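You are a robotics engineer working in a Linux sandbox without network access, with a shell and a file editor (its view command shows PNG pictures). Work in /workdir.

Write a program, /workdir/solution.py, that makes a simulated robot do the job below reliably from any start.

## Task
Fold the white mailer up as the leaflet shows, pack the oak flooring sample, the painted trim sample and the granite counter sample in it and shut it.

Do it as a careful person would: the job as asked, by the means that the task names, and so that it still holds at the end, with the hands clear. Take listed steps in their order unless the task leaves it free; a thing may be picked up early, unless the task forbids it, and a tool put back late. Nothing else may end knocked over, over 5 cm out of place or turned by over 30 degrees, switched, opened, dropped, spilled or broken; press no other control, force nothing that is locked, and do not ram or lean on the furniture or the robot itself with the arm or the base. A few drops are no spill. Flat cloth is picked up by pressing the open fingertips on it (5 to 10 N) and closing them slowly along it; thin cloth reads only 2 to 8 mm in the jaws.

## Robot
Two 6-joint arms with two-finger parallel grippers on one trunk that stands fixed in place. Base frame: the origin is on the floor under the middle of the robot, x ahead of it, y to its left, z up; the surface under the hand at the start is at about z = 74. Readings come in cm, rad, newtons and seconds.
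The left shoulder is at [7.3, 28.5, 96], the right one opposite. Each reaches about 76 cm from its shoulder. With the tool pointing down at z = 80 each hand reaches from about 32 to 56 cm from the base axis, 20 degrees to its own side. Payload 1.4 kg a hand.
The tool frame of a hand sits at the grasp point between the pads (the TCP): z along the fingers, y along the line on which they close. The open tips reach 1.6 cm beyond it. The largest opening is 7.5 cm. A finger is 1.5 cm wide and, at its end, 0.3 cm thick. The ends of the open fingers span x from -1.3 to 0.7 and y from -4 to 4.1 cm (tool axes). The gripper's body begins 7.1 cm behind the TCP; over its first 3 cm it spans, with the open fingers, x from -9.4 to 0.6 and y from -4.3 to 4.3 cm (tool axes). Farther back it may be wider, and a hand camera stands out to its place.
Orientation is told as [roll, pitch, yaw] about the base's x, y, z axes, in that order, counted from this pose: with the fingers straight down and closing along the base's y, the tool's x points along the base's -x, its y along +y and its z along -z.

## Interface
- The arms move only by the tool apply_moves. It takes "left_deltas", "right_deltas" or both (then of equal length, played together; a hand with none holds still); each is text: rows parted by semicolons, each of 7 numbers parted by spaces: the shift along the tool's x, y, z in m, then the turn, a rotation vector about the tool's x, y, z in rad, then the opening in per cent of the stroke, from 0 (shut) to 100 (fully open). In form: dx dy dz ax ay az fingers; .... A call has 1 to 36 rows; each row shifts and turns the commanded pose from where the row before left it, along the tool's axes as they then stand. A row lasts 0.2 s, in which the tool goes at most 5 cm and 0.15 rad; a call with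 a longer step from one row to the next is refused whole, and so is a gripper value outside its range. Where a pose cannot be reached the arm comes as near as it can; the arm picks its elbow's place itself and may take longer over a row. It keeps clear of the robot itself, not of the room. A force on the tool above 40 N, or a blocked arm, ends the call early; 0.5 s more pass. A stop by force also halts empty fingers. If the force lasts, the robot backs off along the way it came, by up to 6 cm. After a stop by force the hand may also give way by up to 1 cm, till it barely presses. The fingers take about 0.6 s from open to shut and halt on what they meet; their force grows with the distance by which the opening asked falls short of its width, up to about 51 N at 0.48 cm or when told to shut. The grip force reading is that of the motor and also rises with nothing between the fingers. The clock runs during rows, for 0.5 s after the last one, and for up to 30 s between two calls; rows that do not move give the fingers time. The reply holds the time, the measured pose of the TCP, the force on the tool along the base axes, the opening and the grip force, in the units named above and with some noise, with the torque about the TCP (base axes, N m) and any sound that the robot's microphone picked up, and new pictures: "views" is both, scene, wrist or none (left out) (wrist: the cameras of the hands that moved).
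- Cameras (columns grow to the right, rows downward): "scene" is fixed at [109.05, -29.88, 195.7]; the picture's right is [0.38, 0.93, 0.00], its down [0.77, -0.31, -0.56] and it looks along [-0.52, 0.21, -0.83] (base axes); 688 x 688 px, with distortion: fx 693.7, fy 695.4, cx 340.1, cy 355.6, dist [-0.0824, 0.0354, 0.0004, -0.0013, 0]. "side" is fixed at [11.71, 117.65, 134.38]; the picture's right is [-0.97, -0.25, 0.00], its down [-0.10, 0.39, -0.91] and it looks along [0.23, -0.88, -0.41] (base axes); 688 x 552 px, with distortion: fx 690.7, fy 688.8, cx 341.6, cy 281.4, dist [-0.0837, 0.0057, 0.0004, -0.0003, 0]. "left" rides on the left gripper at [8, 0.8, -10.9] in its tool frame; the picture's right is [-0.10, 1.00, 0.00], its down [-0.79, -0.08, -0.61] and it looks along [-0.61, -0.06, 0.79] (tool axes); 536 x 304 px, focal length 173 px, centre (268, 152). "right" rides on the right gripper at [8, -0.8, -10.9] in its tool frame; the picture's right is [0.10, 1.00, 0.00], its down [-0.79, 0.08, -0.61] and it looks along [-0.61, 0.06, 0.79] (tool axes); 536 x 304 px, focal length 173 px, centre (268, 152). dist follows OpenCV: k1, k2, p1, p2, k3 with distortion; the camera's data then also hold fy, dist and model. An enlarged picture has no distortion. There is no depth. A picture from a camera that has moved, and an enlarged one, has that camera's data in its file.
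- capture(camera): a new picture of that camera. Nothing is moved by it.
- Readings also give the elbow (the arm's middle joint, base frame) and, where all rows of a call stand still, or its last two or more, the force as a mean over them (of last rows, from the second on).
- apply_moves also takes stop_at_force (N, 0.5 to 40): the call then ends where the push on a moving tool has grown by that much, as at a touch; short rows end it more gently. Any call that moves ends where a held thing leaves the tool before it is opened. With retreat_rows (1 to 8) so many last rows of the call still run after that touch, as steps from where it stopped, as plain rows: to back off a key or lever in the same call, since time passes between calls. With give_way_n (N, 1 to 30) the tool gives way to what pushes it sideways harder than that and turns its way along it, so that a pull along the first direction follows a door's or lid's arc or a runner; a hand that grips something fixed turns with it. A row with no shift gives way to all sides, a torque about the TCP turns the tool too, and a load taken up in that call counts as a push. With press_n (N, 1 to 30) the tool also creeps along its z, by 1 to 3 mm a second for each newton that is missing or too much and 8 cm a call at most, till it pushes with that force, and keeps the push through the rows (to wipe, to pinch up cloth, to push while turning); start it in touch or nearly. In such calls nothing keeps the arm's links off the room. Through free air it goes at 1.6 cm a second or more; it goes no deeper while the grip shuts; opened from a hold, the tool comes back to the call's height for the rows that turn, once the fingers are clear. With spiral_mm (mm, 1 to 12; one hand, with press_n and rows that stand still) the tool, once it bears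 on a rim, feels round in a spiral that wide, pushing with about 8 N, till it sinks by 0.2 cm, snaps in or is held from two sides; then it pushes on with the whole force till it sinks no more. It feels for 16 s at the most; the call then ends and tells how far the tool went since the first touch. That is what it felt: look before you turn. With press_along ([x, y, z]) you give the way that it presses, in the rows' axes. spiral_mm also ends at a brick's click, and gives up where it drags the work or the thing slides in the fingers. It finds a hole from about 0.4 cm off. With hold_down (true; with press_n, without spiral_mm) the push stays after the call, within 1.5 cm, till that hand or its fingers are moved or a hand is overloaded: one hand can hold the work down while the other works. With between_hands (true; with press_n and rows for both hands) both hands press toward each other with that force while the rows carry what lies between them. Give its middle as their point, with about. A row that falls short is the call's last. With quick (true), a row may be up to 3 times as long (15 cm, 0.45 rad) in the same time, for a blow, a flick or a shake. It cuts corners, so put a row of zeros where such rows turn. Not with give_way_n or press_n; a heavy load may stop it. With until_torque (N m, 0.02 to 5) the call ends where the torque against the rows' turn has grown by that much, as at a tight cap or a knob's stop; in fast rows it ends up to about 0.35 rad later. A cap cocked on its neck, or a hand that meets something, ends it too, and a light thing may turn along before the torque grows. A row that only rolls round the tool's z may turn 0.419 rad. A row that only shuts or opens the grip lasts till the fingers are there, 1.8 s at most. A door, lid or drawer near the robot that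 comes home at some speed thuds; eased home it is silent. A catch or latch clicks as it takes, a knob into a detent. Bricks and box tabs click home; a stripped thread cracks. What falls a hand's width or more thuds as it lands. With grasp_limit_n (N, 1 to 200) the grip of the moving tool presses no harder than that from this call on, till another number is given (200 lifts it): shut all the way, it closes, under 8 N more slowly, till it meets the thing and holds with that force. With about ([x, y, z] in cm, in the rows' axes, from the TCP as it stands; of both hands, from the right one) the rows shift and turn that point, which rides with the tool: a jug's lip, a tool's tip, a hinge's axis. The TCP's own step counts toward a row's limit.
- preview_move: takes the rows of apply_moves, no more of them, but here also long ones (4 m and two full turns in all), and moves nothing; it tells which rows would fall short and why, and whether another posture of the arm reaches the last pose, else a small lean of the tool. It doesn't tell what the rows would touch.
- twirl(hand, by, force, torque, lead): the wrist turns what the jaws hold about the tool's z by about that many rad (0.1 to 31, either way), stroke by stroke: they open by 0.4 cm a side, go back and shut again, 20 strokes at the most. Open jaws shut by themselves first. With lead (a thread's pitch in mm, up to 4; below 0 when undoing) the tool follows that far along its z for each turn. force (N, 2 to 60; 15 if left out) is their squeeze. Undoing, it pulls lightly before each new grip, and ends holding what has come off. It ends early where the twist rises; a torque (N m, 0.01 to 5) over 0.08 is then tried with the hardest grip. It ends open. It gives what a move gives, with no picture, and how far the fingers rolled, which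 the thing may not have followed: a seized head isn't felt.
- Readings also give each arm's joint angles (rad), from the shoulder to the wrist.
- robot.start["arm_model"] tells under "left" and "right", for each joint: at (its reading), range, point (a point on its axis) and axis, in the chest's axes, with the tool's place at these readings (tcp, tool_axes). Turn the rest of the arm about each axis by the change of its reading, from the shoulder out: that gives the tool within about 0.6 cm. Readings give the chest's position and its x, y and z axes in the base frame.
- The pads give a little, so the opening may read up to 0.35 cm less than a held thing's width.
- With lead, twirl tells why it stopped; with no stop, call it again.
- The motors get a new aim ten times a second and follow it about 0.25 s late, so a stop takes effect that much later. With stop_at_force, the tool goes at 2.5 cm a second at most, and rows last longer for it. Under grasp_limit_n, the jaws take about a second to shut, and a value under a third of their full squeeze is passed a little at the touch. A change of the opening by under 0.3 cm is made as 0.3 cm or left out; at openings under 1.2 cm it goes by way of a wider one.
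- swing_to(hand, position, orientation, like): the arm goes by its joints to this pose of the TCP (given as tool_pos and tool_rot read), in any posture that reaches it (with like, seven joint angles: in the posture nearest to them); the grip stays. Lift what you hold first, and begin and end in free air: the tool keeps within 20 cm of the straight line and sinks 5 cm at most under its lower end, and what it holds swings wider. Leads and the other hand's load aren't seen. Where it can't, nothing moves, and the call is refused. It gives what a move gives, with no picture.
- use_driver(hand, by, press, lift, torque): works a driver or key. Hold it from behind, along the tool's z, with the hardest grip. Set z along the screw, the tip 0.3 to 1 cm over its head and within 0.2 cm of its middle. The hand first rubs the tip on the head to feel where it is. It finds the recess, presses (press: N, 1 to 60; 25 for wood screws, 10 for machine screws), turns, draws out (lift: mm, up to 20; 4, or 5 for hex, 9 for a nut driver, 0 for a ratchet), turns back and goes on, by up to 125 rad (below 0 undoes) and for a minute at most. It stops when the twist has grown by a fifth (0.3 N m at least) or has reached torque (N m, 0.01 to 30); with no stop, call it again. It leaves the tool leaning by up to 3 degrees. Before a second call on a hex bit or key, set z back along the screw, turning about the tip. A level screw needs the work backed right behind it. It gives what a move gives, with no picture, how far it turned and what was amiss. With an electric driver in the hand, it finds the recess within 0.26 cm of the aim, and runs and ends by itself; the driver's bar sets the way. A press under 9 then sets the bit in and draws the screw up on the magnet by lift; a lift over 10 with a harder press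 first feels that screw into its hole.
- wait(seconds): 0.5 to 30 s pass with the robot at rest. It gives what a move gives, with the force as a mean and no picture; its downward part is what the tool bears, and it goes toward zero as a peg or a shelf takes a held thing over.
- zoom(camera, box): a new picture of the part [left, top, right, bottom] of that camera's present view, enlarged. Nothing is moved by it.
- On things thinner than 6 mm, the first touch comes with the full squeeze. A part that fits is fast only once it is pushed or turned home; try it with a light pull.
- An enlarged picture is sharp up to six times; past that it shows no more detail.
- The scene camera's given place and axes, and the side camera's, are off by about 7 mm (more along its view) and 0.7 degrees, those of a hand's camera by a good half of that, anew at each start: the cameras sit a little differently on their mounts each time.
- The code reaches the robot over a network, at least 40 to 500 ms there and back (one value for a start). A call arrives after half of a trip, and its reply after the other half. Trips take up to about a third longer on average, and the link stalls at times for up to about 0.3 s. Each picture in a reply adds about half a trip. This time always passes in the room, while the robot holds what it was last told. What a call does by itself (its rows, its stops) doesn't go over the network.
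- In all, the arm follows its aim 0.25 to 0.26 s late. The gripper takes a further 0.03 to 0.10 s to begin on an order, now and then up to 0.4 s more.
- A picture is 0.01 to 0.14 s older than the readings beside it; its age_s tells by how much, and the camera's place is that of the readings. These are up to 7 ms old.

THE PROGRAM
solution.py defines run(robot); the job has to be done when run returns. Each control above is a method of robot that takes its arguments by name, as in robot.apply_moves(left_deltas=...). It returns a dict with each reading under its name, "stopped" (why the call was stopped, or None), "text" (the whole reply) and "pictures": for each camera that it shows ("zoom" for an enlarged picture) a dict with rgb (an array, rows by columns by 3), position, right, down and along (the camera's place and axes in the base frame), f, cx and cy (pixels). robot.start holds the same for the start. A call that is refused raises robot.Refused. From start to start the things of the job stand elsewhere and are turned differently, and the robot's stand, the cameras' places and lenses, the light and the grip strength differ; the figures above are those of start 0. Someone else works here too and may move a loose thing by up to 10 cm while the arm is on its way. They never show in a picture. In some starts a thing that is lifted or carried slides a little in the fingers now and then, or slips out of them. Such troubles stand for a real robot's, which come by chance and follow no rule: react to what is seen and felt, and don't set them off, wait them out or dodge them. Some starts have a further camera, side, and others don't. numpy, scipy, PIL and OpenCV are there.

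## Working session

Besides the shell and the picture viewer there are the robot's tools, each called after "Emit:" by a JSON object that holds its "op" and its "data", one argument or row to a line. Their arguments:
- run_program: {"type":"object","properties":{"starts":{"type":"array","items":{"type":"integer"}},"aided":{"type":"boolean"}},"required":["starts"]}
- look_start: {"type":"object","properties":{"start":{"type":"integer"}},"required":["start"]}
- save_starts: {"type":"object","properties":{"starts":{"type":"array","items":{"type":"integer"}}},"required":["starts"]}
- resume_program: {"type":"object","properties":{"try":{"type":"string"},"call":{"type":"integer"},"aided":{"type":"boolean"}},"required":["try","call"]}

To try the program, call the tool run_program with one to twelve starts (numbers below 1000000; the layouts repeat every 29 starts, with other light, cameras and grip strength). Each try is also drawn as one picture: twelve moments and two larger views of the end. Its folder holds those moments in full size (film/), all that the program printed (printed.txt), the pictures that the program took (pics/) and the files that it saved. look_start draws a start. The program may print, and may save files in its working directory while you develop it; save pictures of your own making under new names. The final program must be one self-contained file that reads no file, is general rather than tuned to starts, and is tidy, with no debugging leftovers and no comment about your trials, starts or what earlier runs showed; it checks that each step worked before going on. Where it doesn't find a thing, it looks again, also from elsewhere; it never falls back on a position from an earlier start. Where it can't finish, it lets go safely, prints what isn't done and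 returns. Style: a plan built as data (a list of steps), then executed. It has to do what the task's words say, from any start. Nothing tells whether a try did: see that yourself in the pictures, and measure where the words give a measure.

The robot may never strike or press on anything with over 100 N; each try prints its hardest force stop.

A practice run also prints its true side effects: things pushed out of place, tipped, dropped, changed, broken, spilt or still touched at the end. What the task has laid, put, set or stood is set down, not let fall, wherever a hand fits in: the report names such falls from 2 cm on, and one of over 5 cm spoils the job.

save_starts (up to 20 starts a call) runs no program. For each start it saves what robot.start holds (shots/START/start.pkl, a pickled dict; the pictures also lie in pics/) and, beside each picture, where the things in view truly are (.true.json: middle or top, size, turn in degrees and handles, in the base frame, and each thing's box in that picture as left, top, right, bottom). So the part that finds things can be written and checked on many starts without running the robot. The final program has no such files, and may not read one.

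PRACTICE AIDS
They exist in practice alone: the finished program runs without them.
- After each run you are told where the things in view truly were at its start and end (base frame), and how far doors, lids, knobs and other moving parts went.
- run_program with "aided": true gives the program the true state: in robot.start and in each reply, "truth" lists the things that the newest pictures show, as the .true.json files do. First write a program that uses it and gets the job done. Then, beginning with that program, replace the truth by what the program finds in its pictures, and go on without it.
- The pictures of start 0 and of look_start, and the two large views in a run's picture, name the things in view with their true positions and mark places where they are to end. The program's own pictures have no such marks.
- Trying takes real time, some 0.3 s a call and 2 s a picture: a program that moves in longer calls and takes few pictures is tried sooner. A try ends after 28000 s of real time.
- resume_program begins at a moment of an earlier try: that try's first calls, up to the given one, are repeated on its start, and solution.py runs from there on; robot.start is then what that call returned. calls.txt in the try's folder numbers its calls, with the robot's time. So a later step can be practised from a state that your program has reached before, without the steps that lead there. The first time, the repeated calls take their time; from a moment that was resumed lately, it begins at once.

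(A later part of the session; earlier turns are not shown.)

```bash
cd /workdir; ls dev dev/src dev/exp; wc -l dev/src/*
```

```text
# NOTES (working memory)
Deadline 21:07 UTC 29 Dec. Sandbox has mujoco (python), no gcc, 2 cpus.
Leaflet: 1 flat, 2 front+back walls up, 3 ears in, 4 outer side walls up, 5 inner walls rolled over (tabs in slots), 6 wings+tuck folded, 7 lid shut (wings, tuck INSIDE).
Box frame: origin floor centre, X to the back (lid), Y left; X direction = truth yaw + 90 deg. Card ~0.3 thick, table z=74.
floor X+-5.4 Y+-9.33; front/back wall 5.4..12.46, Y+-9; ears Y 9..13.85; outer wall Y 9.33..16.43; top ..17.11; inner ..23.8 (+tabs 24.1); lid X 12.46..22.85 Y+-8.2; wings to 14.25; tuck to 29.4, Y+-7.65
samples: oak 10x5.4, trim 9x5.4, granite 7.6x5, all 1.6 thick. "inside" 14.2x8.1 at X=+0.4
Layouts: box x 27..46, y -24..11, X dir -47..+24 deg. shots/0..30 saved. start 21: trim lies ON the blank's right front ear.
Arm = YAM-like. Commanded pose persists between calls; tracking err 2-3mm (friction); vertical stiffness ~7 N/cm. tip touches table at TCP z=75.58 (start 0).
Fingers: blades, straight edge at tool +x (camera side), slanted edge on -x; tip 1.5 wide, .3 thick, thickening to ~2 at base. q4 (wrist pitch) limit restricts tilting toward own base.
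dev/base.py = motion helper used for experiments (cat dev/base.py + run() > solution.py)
REAL SIM IS SLOW: ~8 s real per sim s + ~4.5 min overhead per run. log to log.txt not print (reply echoes prints). dev/last.sh shows log+montage (pics/m.png)
Friction-lift of flat flap edge w/ fingertip works up to ~20deg w/ 4-8N preload (lateral arm stiffness ~2.7N/cm, deadband .5cm), then slips; crease elastic at <=8deg, k~0.8 Ncm/deg per 10.5cm. Holding with 12N slid at ~9N push.
Starts in one run_program call run IN PARALLEL (>=4). Reply costs ~1.5k tokens per start. dev/lg.sh RUN shows log; dev/mont.py RUN 'pattern' cols width -> pics/m.png
Friction lift WORKS with open jaws, INNER pad face of outer finger, tool tilt 10deg toward flap, N=7.5N radial + 2.5N tangential, hold hand ~22N (ear to 83deg, inner wall to 68). Outer face of closed fingers slipped at 22deg.
Crease set: 83->40, 68->33, 22->8.5, 6->0.4; peak moment at ~15deg then softens. When a row is 'out of reach' the commanded pose resets (must resync).
Run 009: ear set: 70->33,118->59,154->78,172->92 (1s), 172 held +5s ->103 (CREEP). inner wall 154/top 26 -> 82/10 (inner yields first, top little). Over-bend by pushing with closed tip along arc r=3.6..5 works.
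Single-point hold: blank PIVOTS if push line misses the hold point (start 24).
data: runs/009_start3/prev.pkl (previews), runs/009_start10/pics.pkl (hand cam pics), runs/009_*/log.pkl (cmd vs readings)
dev:
A.txt
B.txt
C.txt
a.py
b.py
base.py
blank.py
build.sh
c.py
calib.py
calls.py
coll.py
coll2.py
coll3.py
coll4.py
coll5.py
coll6.py
edges.py
exp
fithand.py
fitk.py
hs.py
kin.py
l14.py
lg.sh
mont.py
pre.py
rectall.py
rectbase.py
rho.py
sim.py
src
st
static.py
t.py

dev/exp:
e11.py
e14.py
e15.py
e16.py
e17.py
head.py

dev/src:
10_model.py
20_arm.py
30_truth.py
40_hands.py
50_steps.py
  109 dev/src/10_model.py
  179 dev/src/20_arm.py
   26 dev/src/30_truth.py
  141 dev/src/40_hands.py
  245 dev/src/50_steps.py
  700 total
```

```bash
cd /workdir/dev; cat src/10_model.py src/20_arm.py
```

```text
"""Folds the white mailer, packs the three samples in it and shuts it.

Lengths are in cm, forces in N. The mailer's frame has its origin on the table under the middle
of its floor, X toward the lid and Y to the left. Moves are written for the left side and
mirrored for the right one.
"""
import re
from collections import namedtuple

import cv2
import numpy as np
from scipy.spatial.transform import Rotation

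X, Y, Z = np.eye(3)
LEFT, RIGHT = 1, -1
SIDES = (LEFT, RIGHT)
NAME = {LEFT: "left", RIGHT: "right"}
TABLE = 74.0
CARD = 0.3


class Trouble(Exception):
    """A step did not come out as it should."""


def vec(*parts):
    return np.array(parts, float)


def unit(v):
    return v / np.linalg.norm(v)


def cos(degrees):
    return np.cos(np.radians(degrees))


def sin(degrees):
    return np.sin(np.radians(degrees))


def cross(a, b):
    return np.array([a[1] * b[2] - a[2] * b[1], a[2] * b[0] - a[0] * b[2], a[0] * b[1] - a[1] * b[0]])


def rotation(vector):
    return cv2.Rodrigues(np.asarray(vector, float))[0]


def rotvec(matrix):
    return Rotation.from_matrix(matrix).as_rotvec()


def about(axis, degrees):
    return rotation(np.radians(degrees) * axis)


def wrapped(degrees, period=360):
    return (degrees + period / 2) % period - period / 2


# ---------------------------------------------------------------- the blank

Panel = namedtuple("Panel", "parent hinge axis outline")


def cut_blank():
    """The flat blank's panels, parents first; a positive angle about `axis` folds a panel up."""
    def both_halves(half):
        return half + [(x, -y) for x, y in half[::-1]]

    panels = {
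        "floor": (None, (0, 0), Z, both_halves([(-5.4, 9.33), (5.4, 9.33)])),
        "front wall": ("floor", (-5.4, 0), Y, both_halves([(-5.4, 9), (-12.46, 9)])),
        "back wall": ("floor", (5.4, 0), -Y, both_halves([(5.4, 9), (12.46, 9)])),
        "lid": ("back wall", (12.46, 0), -Y, both_halves([(12.46, 8.2), (22.85, 8.2)])),
        "tuck": ("lid", (22.85, 0), -Y,
                 both_halves([(22.85, 7.65), (27.5, 7.65), (28.45, 7.4), (29.15, 6.7), (29.4, 5.75)])),
    }
    ear = [(5.75, 9), (12.2, 9), (12.15, 11.5), (10.7, 13.85), (6.1, 13.85), (5.75, 13.5)]
    wing = [(12.85, 8.2), (22.3, 8.2), (20.2, 14.25), (17.3, 14.2), (15.5, 13), (14, 11.5), (13, 9.5)]
    for side in SIDES:
        own = NAME[side] + " "
        for name, parent, outline in (
                ("front ear", "front wall", [(-x, y) for x, y in ear]),
                ("back ear", "back wall", ear),
                ("outer wall", "floor", [(-5.55, 9.33), (5.55, 9.33), (5.55, 16.43), (-5.55, 16.43)]),
                ("wall top", own + "outer wall", [(-5.2, 16.43), (5.2, 16.43), (5.2, 17.11), (-5.2, 17.11)]),
                ("inner wall", own + "wall top", [(-5.15, 17.11), (5.15, 17.11), (4.85, 23.8), (-4.85, 23.8)]),
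                ("wing", "lid", wing)):
            panels[own + name] = (parent, (0, side * outline[0][1]), side * X, [(x, side * y) for x, y in outline])
    return {name: Panel(parent, vec(*hinge, CARD / 2), axis, np.array([(x, y, CARD / 2) for x, y in outline]))
            for name, (parent, hinge, axis, outline) in panels.items()}


PANELS = cut_blank()
CREASES = [name for name in PANELS if name != "floor"]


def panel_frames(angles):
    """Each panel's rotation and shift from its flat place, given the creases' angles in degrees."""
    frames = {"floor": (np.eye(3), np.zeros(3))}
    for name in CREASES:
        panel = PANELS[name]
        turn, (parent_turn, parent_shift) = about(panel.axis, angles[name]), frames[panel.parent]
        frames[name] = (parent_turn @ turn, parent_turn @ (panel.hinge - turn @ panel.hinge) + parent_shift)
    return frames


# ---------------------------------------------------------------- the arms

DOWN = np.diag([-1.0, 1.0, -1.0])
FINGERTIP = vec(0, 0, 1.6)
FULL_GAP = 7.5

Key = namedtuple("Key", "position turn gap push pace")
Key.__doc__ = "A TCP pose with the jaws' gap, the force that the fingertips exert and the cm per row on the way there."


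class Arm:
    """Kinematics and joint springs of one arm, and what it was last told."""

    UPPER, FORE, KINK, WRIST, TOOL = 26.4, 25.224, 0.2402, 7.41, vec(4.43, 0, 16.61)
    LOW = vec(-2.58, -1.535, 0.035, -1.535, -1.535, -2.059)
    HIGH = vec(2.58, 2.059, 3.054, 1.535, 1.535, 2.059)
    STIFFNESS = vec(7000, 6900, 6300, 1570, 1280, 1120)
    FRICTION = vec(30, 70, 65, 14, 12, 7)

    def __init__(self, side, reply):
        self.side, self.name, self.base = side, NAME[side], vec(6, 30 * side, 96)
        self.offset = np.zeros(6)
        self.trim = np.zeros(6)
        self.lead = np.zeros(6)
        self.read(reply)
        self.take_over(self.gap)
        if np.linalg.norm(rotvec(self.told[1] @ DOWN)) < 0.04:
            self.told = (self.told[0], DOWN)

    def read(self, reply):
        self.reading = (np.array(reply[self.name + "_tool_pos"], float),
                        Rotation.from_euler("xyz", reply[self.name + "_tool_rot"]).as_matrix() @ DOWN)
        self.joints = self.solve(*self.reading)[0]
        self.gap = reply[self.name + "_gripper_width"]
        self.force = np.array(reply[self.name + "_force"], float)

    def take_over(self, gap):
        """Goes on from where the arm stands."""
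        self.told = self.reading
        self.key = Key(*self.pose(), gap, np.zeros(3), 3)
        self.aim = self.joints + self.offset

    def fall_back(self, before, after, lack):
        """Goes on from a row that ended so many cm short."""
        (position, turn), self.key, self.aim = after
        step = position - before[0][0]
        self.told = (position - step * min(1, lack / (np.linalg.norm(step) + 1e-9)), turn)

    def pose(self):
        return self.chain(self.joints + self.offset)[:2]

    def chain(self, q):
        """The TCP's position and turn, and a point on each joint's axis with that axis."""
        out = vec(np.cos(q[0]), np.sin(q[0]), 0)
        across = vec(-out[1], out[0], 0)

        def ray(angle):
            return np.sin(angle) * out + np.cos(angle) * Z

        shoulder = self.base + 2 * out
        elbow = shoulder + self.UPPER * ray(q[1])
        pitch = elbow + self.FORE * ray(q[1] + q[2] - self.KINK)
        link, yaw_axis = ray(q[1:4].sum()), ray(q[1:4].sum() + np.pi / 2)
        wrist = pitch + self.WRIST * link
        z = np.cos(q[4]) * link + np.sin(q[4]) * cross(yaw_axis, link)
        x = np.cos(q[5]) * yaw_axis + np.sin(q[5]) * cross(z, yaw_axis)
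        turn = np.column_stack([x, cross(z, x), z])
        return (wrist + turn @ self.TOOL, turn, np.array([self.base, shoulder, elbow, pitch, wrist, wrist]),
                np.array([Z, across, across, across, yaw_axis, z]))

    def solve(self, position, turn):
        """The joint angles of a pose, and by how many rad they keep off the nearest limit."""
        wrist, z = position - turn @ self.TOOL - self.base, turn[:, 2]
        swing = np.arctan2(wrist[1], wrist[0])
        out = vec(np.cos(swing), np.sin(swing), 0)
        yaw = -np.arcsin(np.clip(z @ vec(-out[1], out[0], 0), -1, 1))
        dip = np.arctan2(z @ out, z[2]) % (2 * np.pi)
        yaw_axis = np.cos(dip) * out - np.sin(dip) * Z
        roll = np.arctan2(turn[:, 0] @ cross(z, yaw_axis), turn[:, 0] @ yaw_axis)
        far, high = wrist @ out - 2 - self.WRIST * np.sin(dip), wrist[2] - self.WRIST * np.cos(dip)
        span = np.hypot(far, high)
        bend = np.arccos(np.clip((span ** 2 - self.UPPER ** 2 - self.FORE ** 2) / (2 * self.UPPER * self.FORE), -1, 1))
        lift = np.arctan2(far, high) - np.arctan2(self.FORE * np.sin(bend), self.UPPER + self.FORE * np.cos(bend))
        q = vec(swing, lift, bend + self.KINK, dip - lift - bend - self.KINK, yaw, roll)
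        return q, min((q - self.LOW).min(), (self.HIGH - q).min(), (self.UPPER + self.FORE - span) / 10)

    def torques(self, q, push):
        position, turn, points, axes = self.chain(q)
        return np.cross(axes, position + turn @ FINGERTIP - points) @ push

    def row(self, key):
        """The row that brings the true hand to the key, allowing for soft joints and their friction."""
        q, margin = self.solve(key.position, key.turn)
        if margin < 0 and not getattr(self, 'warned', 0): self.warned = 1; log('      IK', self.name, np.round(q, 2), '%.2f' % margin)
        slack = self.FRICTION / self.STIFFNESS
        self.lead = np.clip(self.lead + q - self.aim, -slack, slack)
        order = q - self.offset + self.trim + self.lead + self.torques(q, key.push) / self.STIFFNESS
        position, turn = self.chain(np.clip(order, self.LOW + 0.01, self.HIGH - 0.01))[:2]
        shift, spin = self.told[1].T @ (position - self.told[0]), rotvec(self.told[1].T @ turn)
        shift, spin = (np.round(v * min(1, most / (np.linalg.norm(v) + 1e-9)), 5)
                       for v, most in ((shift / 100, 0.049), (spin, 0.148)))
        self.told = (self.told[0] + self.told[1] @ shift * 100, self.told[1] @ rotation(spin))
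        self.key, self.aim = key, q
        return " ".join("%.5f" % v for v in (*shift, *spin)) + " %.1f" % min(100, 100 * key.gap / FULL_GAP)

    def between(self, keys):
        """One key for each row on straight lines through the keys."""
        rows, last = [], self.key
        for key in keys:
            spin = rotvec(last.turn.T @ key.turn)
            count = int(max(1, *np.ceil([np.linalg.norm(key.position - last.position) / key.pace - 1e-6,
                                         np.linalg.norm(spin) / 0.13, np.linalg.norm(key.push - last.push) / 6,
                                         abs(key.gap - last.gap) / 2.6])))
            for share in np.arange(1, count + 1) / count:
                position, gap, push = (a + (b - a) * share for a, b in (
                    (last.position, key.position), (last.gap, key.gap), (last.push, key.push)))
                rows.append(Key(position, last.turn @ rotation(spin * share), gap, push, key.pace))
            last = key
        return rows

    def swing(self, start, end):
        """Keys from one pose to another by the joints."""
        a, b = self.solve(start.position, start.turn)[0], self.solve(end.position, end.turn)[0]
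        coarse = [self.chain(q)[:2] for q in np.linspace(a, b, 9)]
        count = int(1 + 8 * max(max(np.linalg.norm(p - q) / 4.2, np.linalg.norm(rotvec(r.T @ s)) / 0.125)
                                for (p, r), (q, s) in zip(coarse, coarse[1:])))
        return [Key(*self.chain(a + (b - a) * share)[:2], start.gap + (end.gap - start.gap) * share, end.push, 4.5)
                for share in np.arange(1, count + 1) / count]


class Rig:
    """Plays keys on the two arms."""

    def __init__(self, robot):
        self.robot, self.reply = robot, robot.start
        self.arms = {side: Arm(side, robot.start) for side in SIDES}

    def take(self, reply):
        self.reply = reply
        for arm in self.arms.values():
            arm.read(reply)
        return reply

    def move(self, paths, **options):
        """Plays a list of keys on each of the given sides, together."""
        rows = {side: self.arms[side].between(keys) for side, keys in paths.items()}
        count = max(map(len, rows.values()))
        rows = {side: keys + keys[-1:] * (count - len(keys)) for side, keys in rows.items()}
        for first in range(0, count, 36):
            deltas, trail = {}, {}
            for side, keys in rows.items():
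                arm = self.arms[side]
                trail[side], texts = [(arm.told, arm.key, arm.aim)], []
                for key in keys[first:first + 36]:
                    texts.append(arm.row(key))
                    trail[side].append((arm.told, arm.key, arm.aim))
                deltas[NAME[side] + "_deltas"] = ";".join(texts)
            reply = self.take(self.robot.apply_moves(**deltas, **options))
            if reply["stopped"]:
                for side in rows:
                    self.arms[side].take_over(self.arms[side].key.gap)
                raise Trouble(reply["stopped"])
            short = re.findall(r"(left|right) hand out of reach.*?row (\d+).*?short by ([\d.]+) cm", reply["text"])
            if short:
                row = min(int(number) for _, number, _ in short)
                for side in rows:
                    lack = sum(float(cm) for name, _, cm in short if name == NAME[side])
                    self.arms[side].fall_back(trail[side][row - 1], trail[side][row], lack)
                raise Trouble("the %s hand fell short" % short[0][0])

    def settle(self, side):
        """In free air, takes up what the arm lacks to its key."""
        arm = self.arms[side]
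        arm.trim = np.clip(arm.trim + 0.8 * (arm.aim - arm.joints - arm.offset), -0.05, 0.05)

    def wait(self, seconds):
        self.take(self.robot.wait(seconds=seconds))
```

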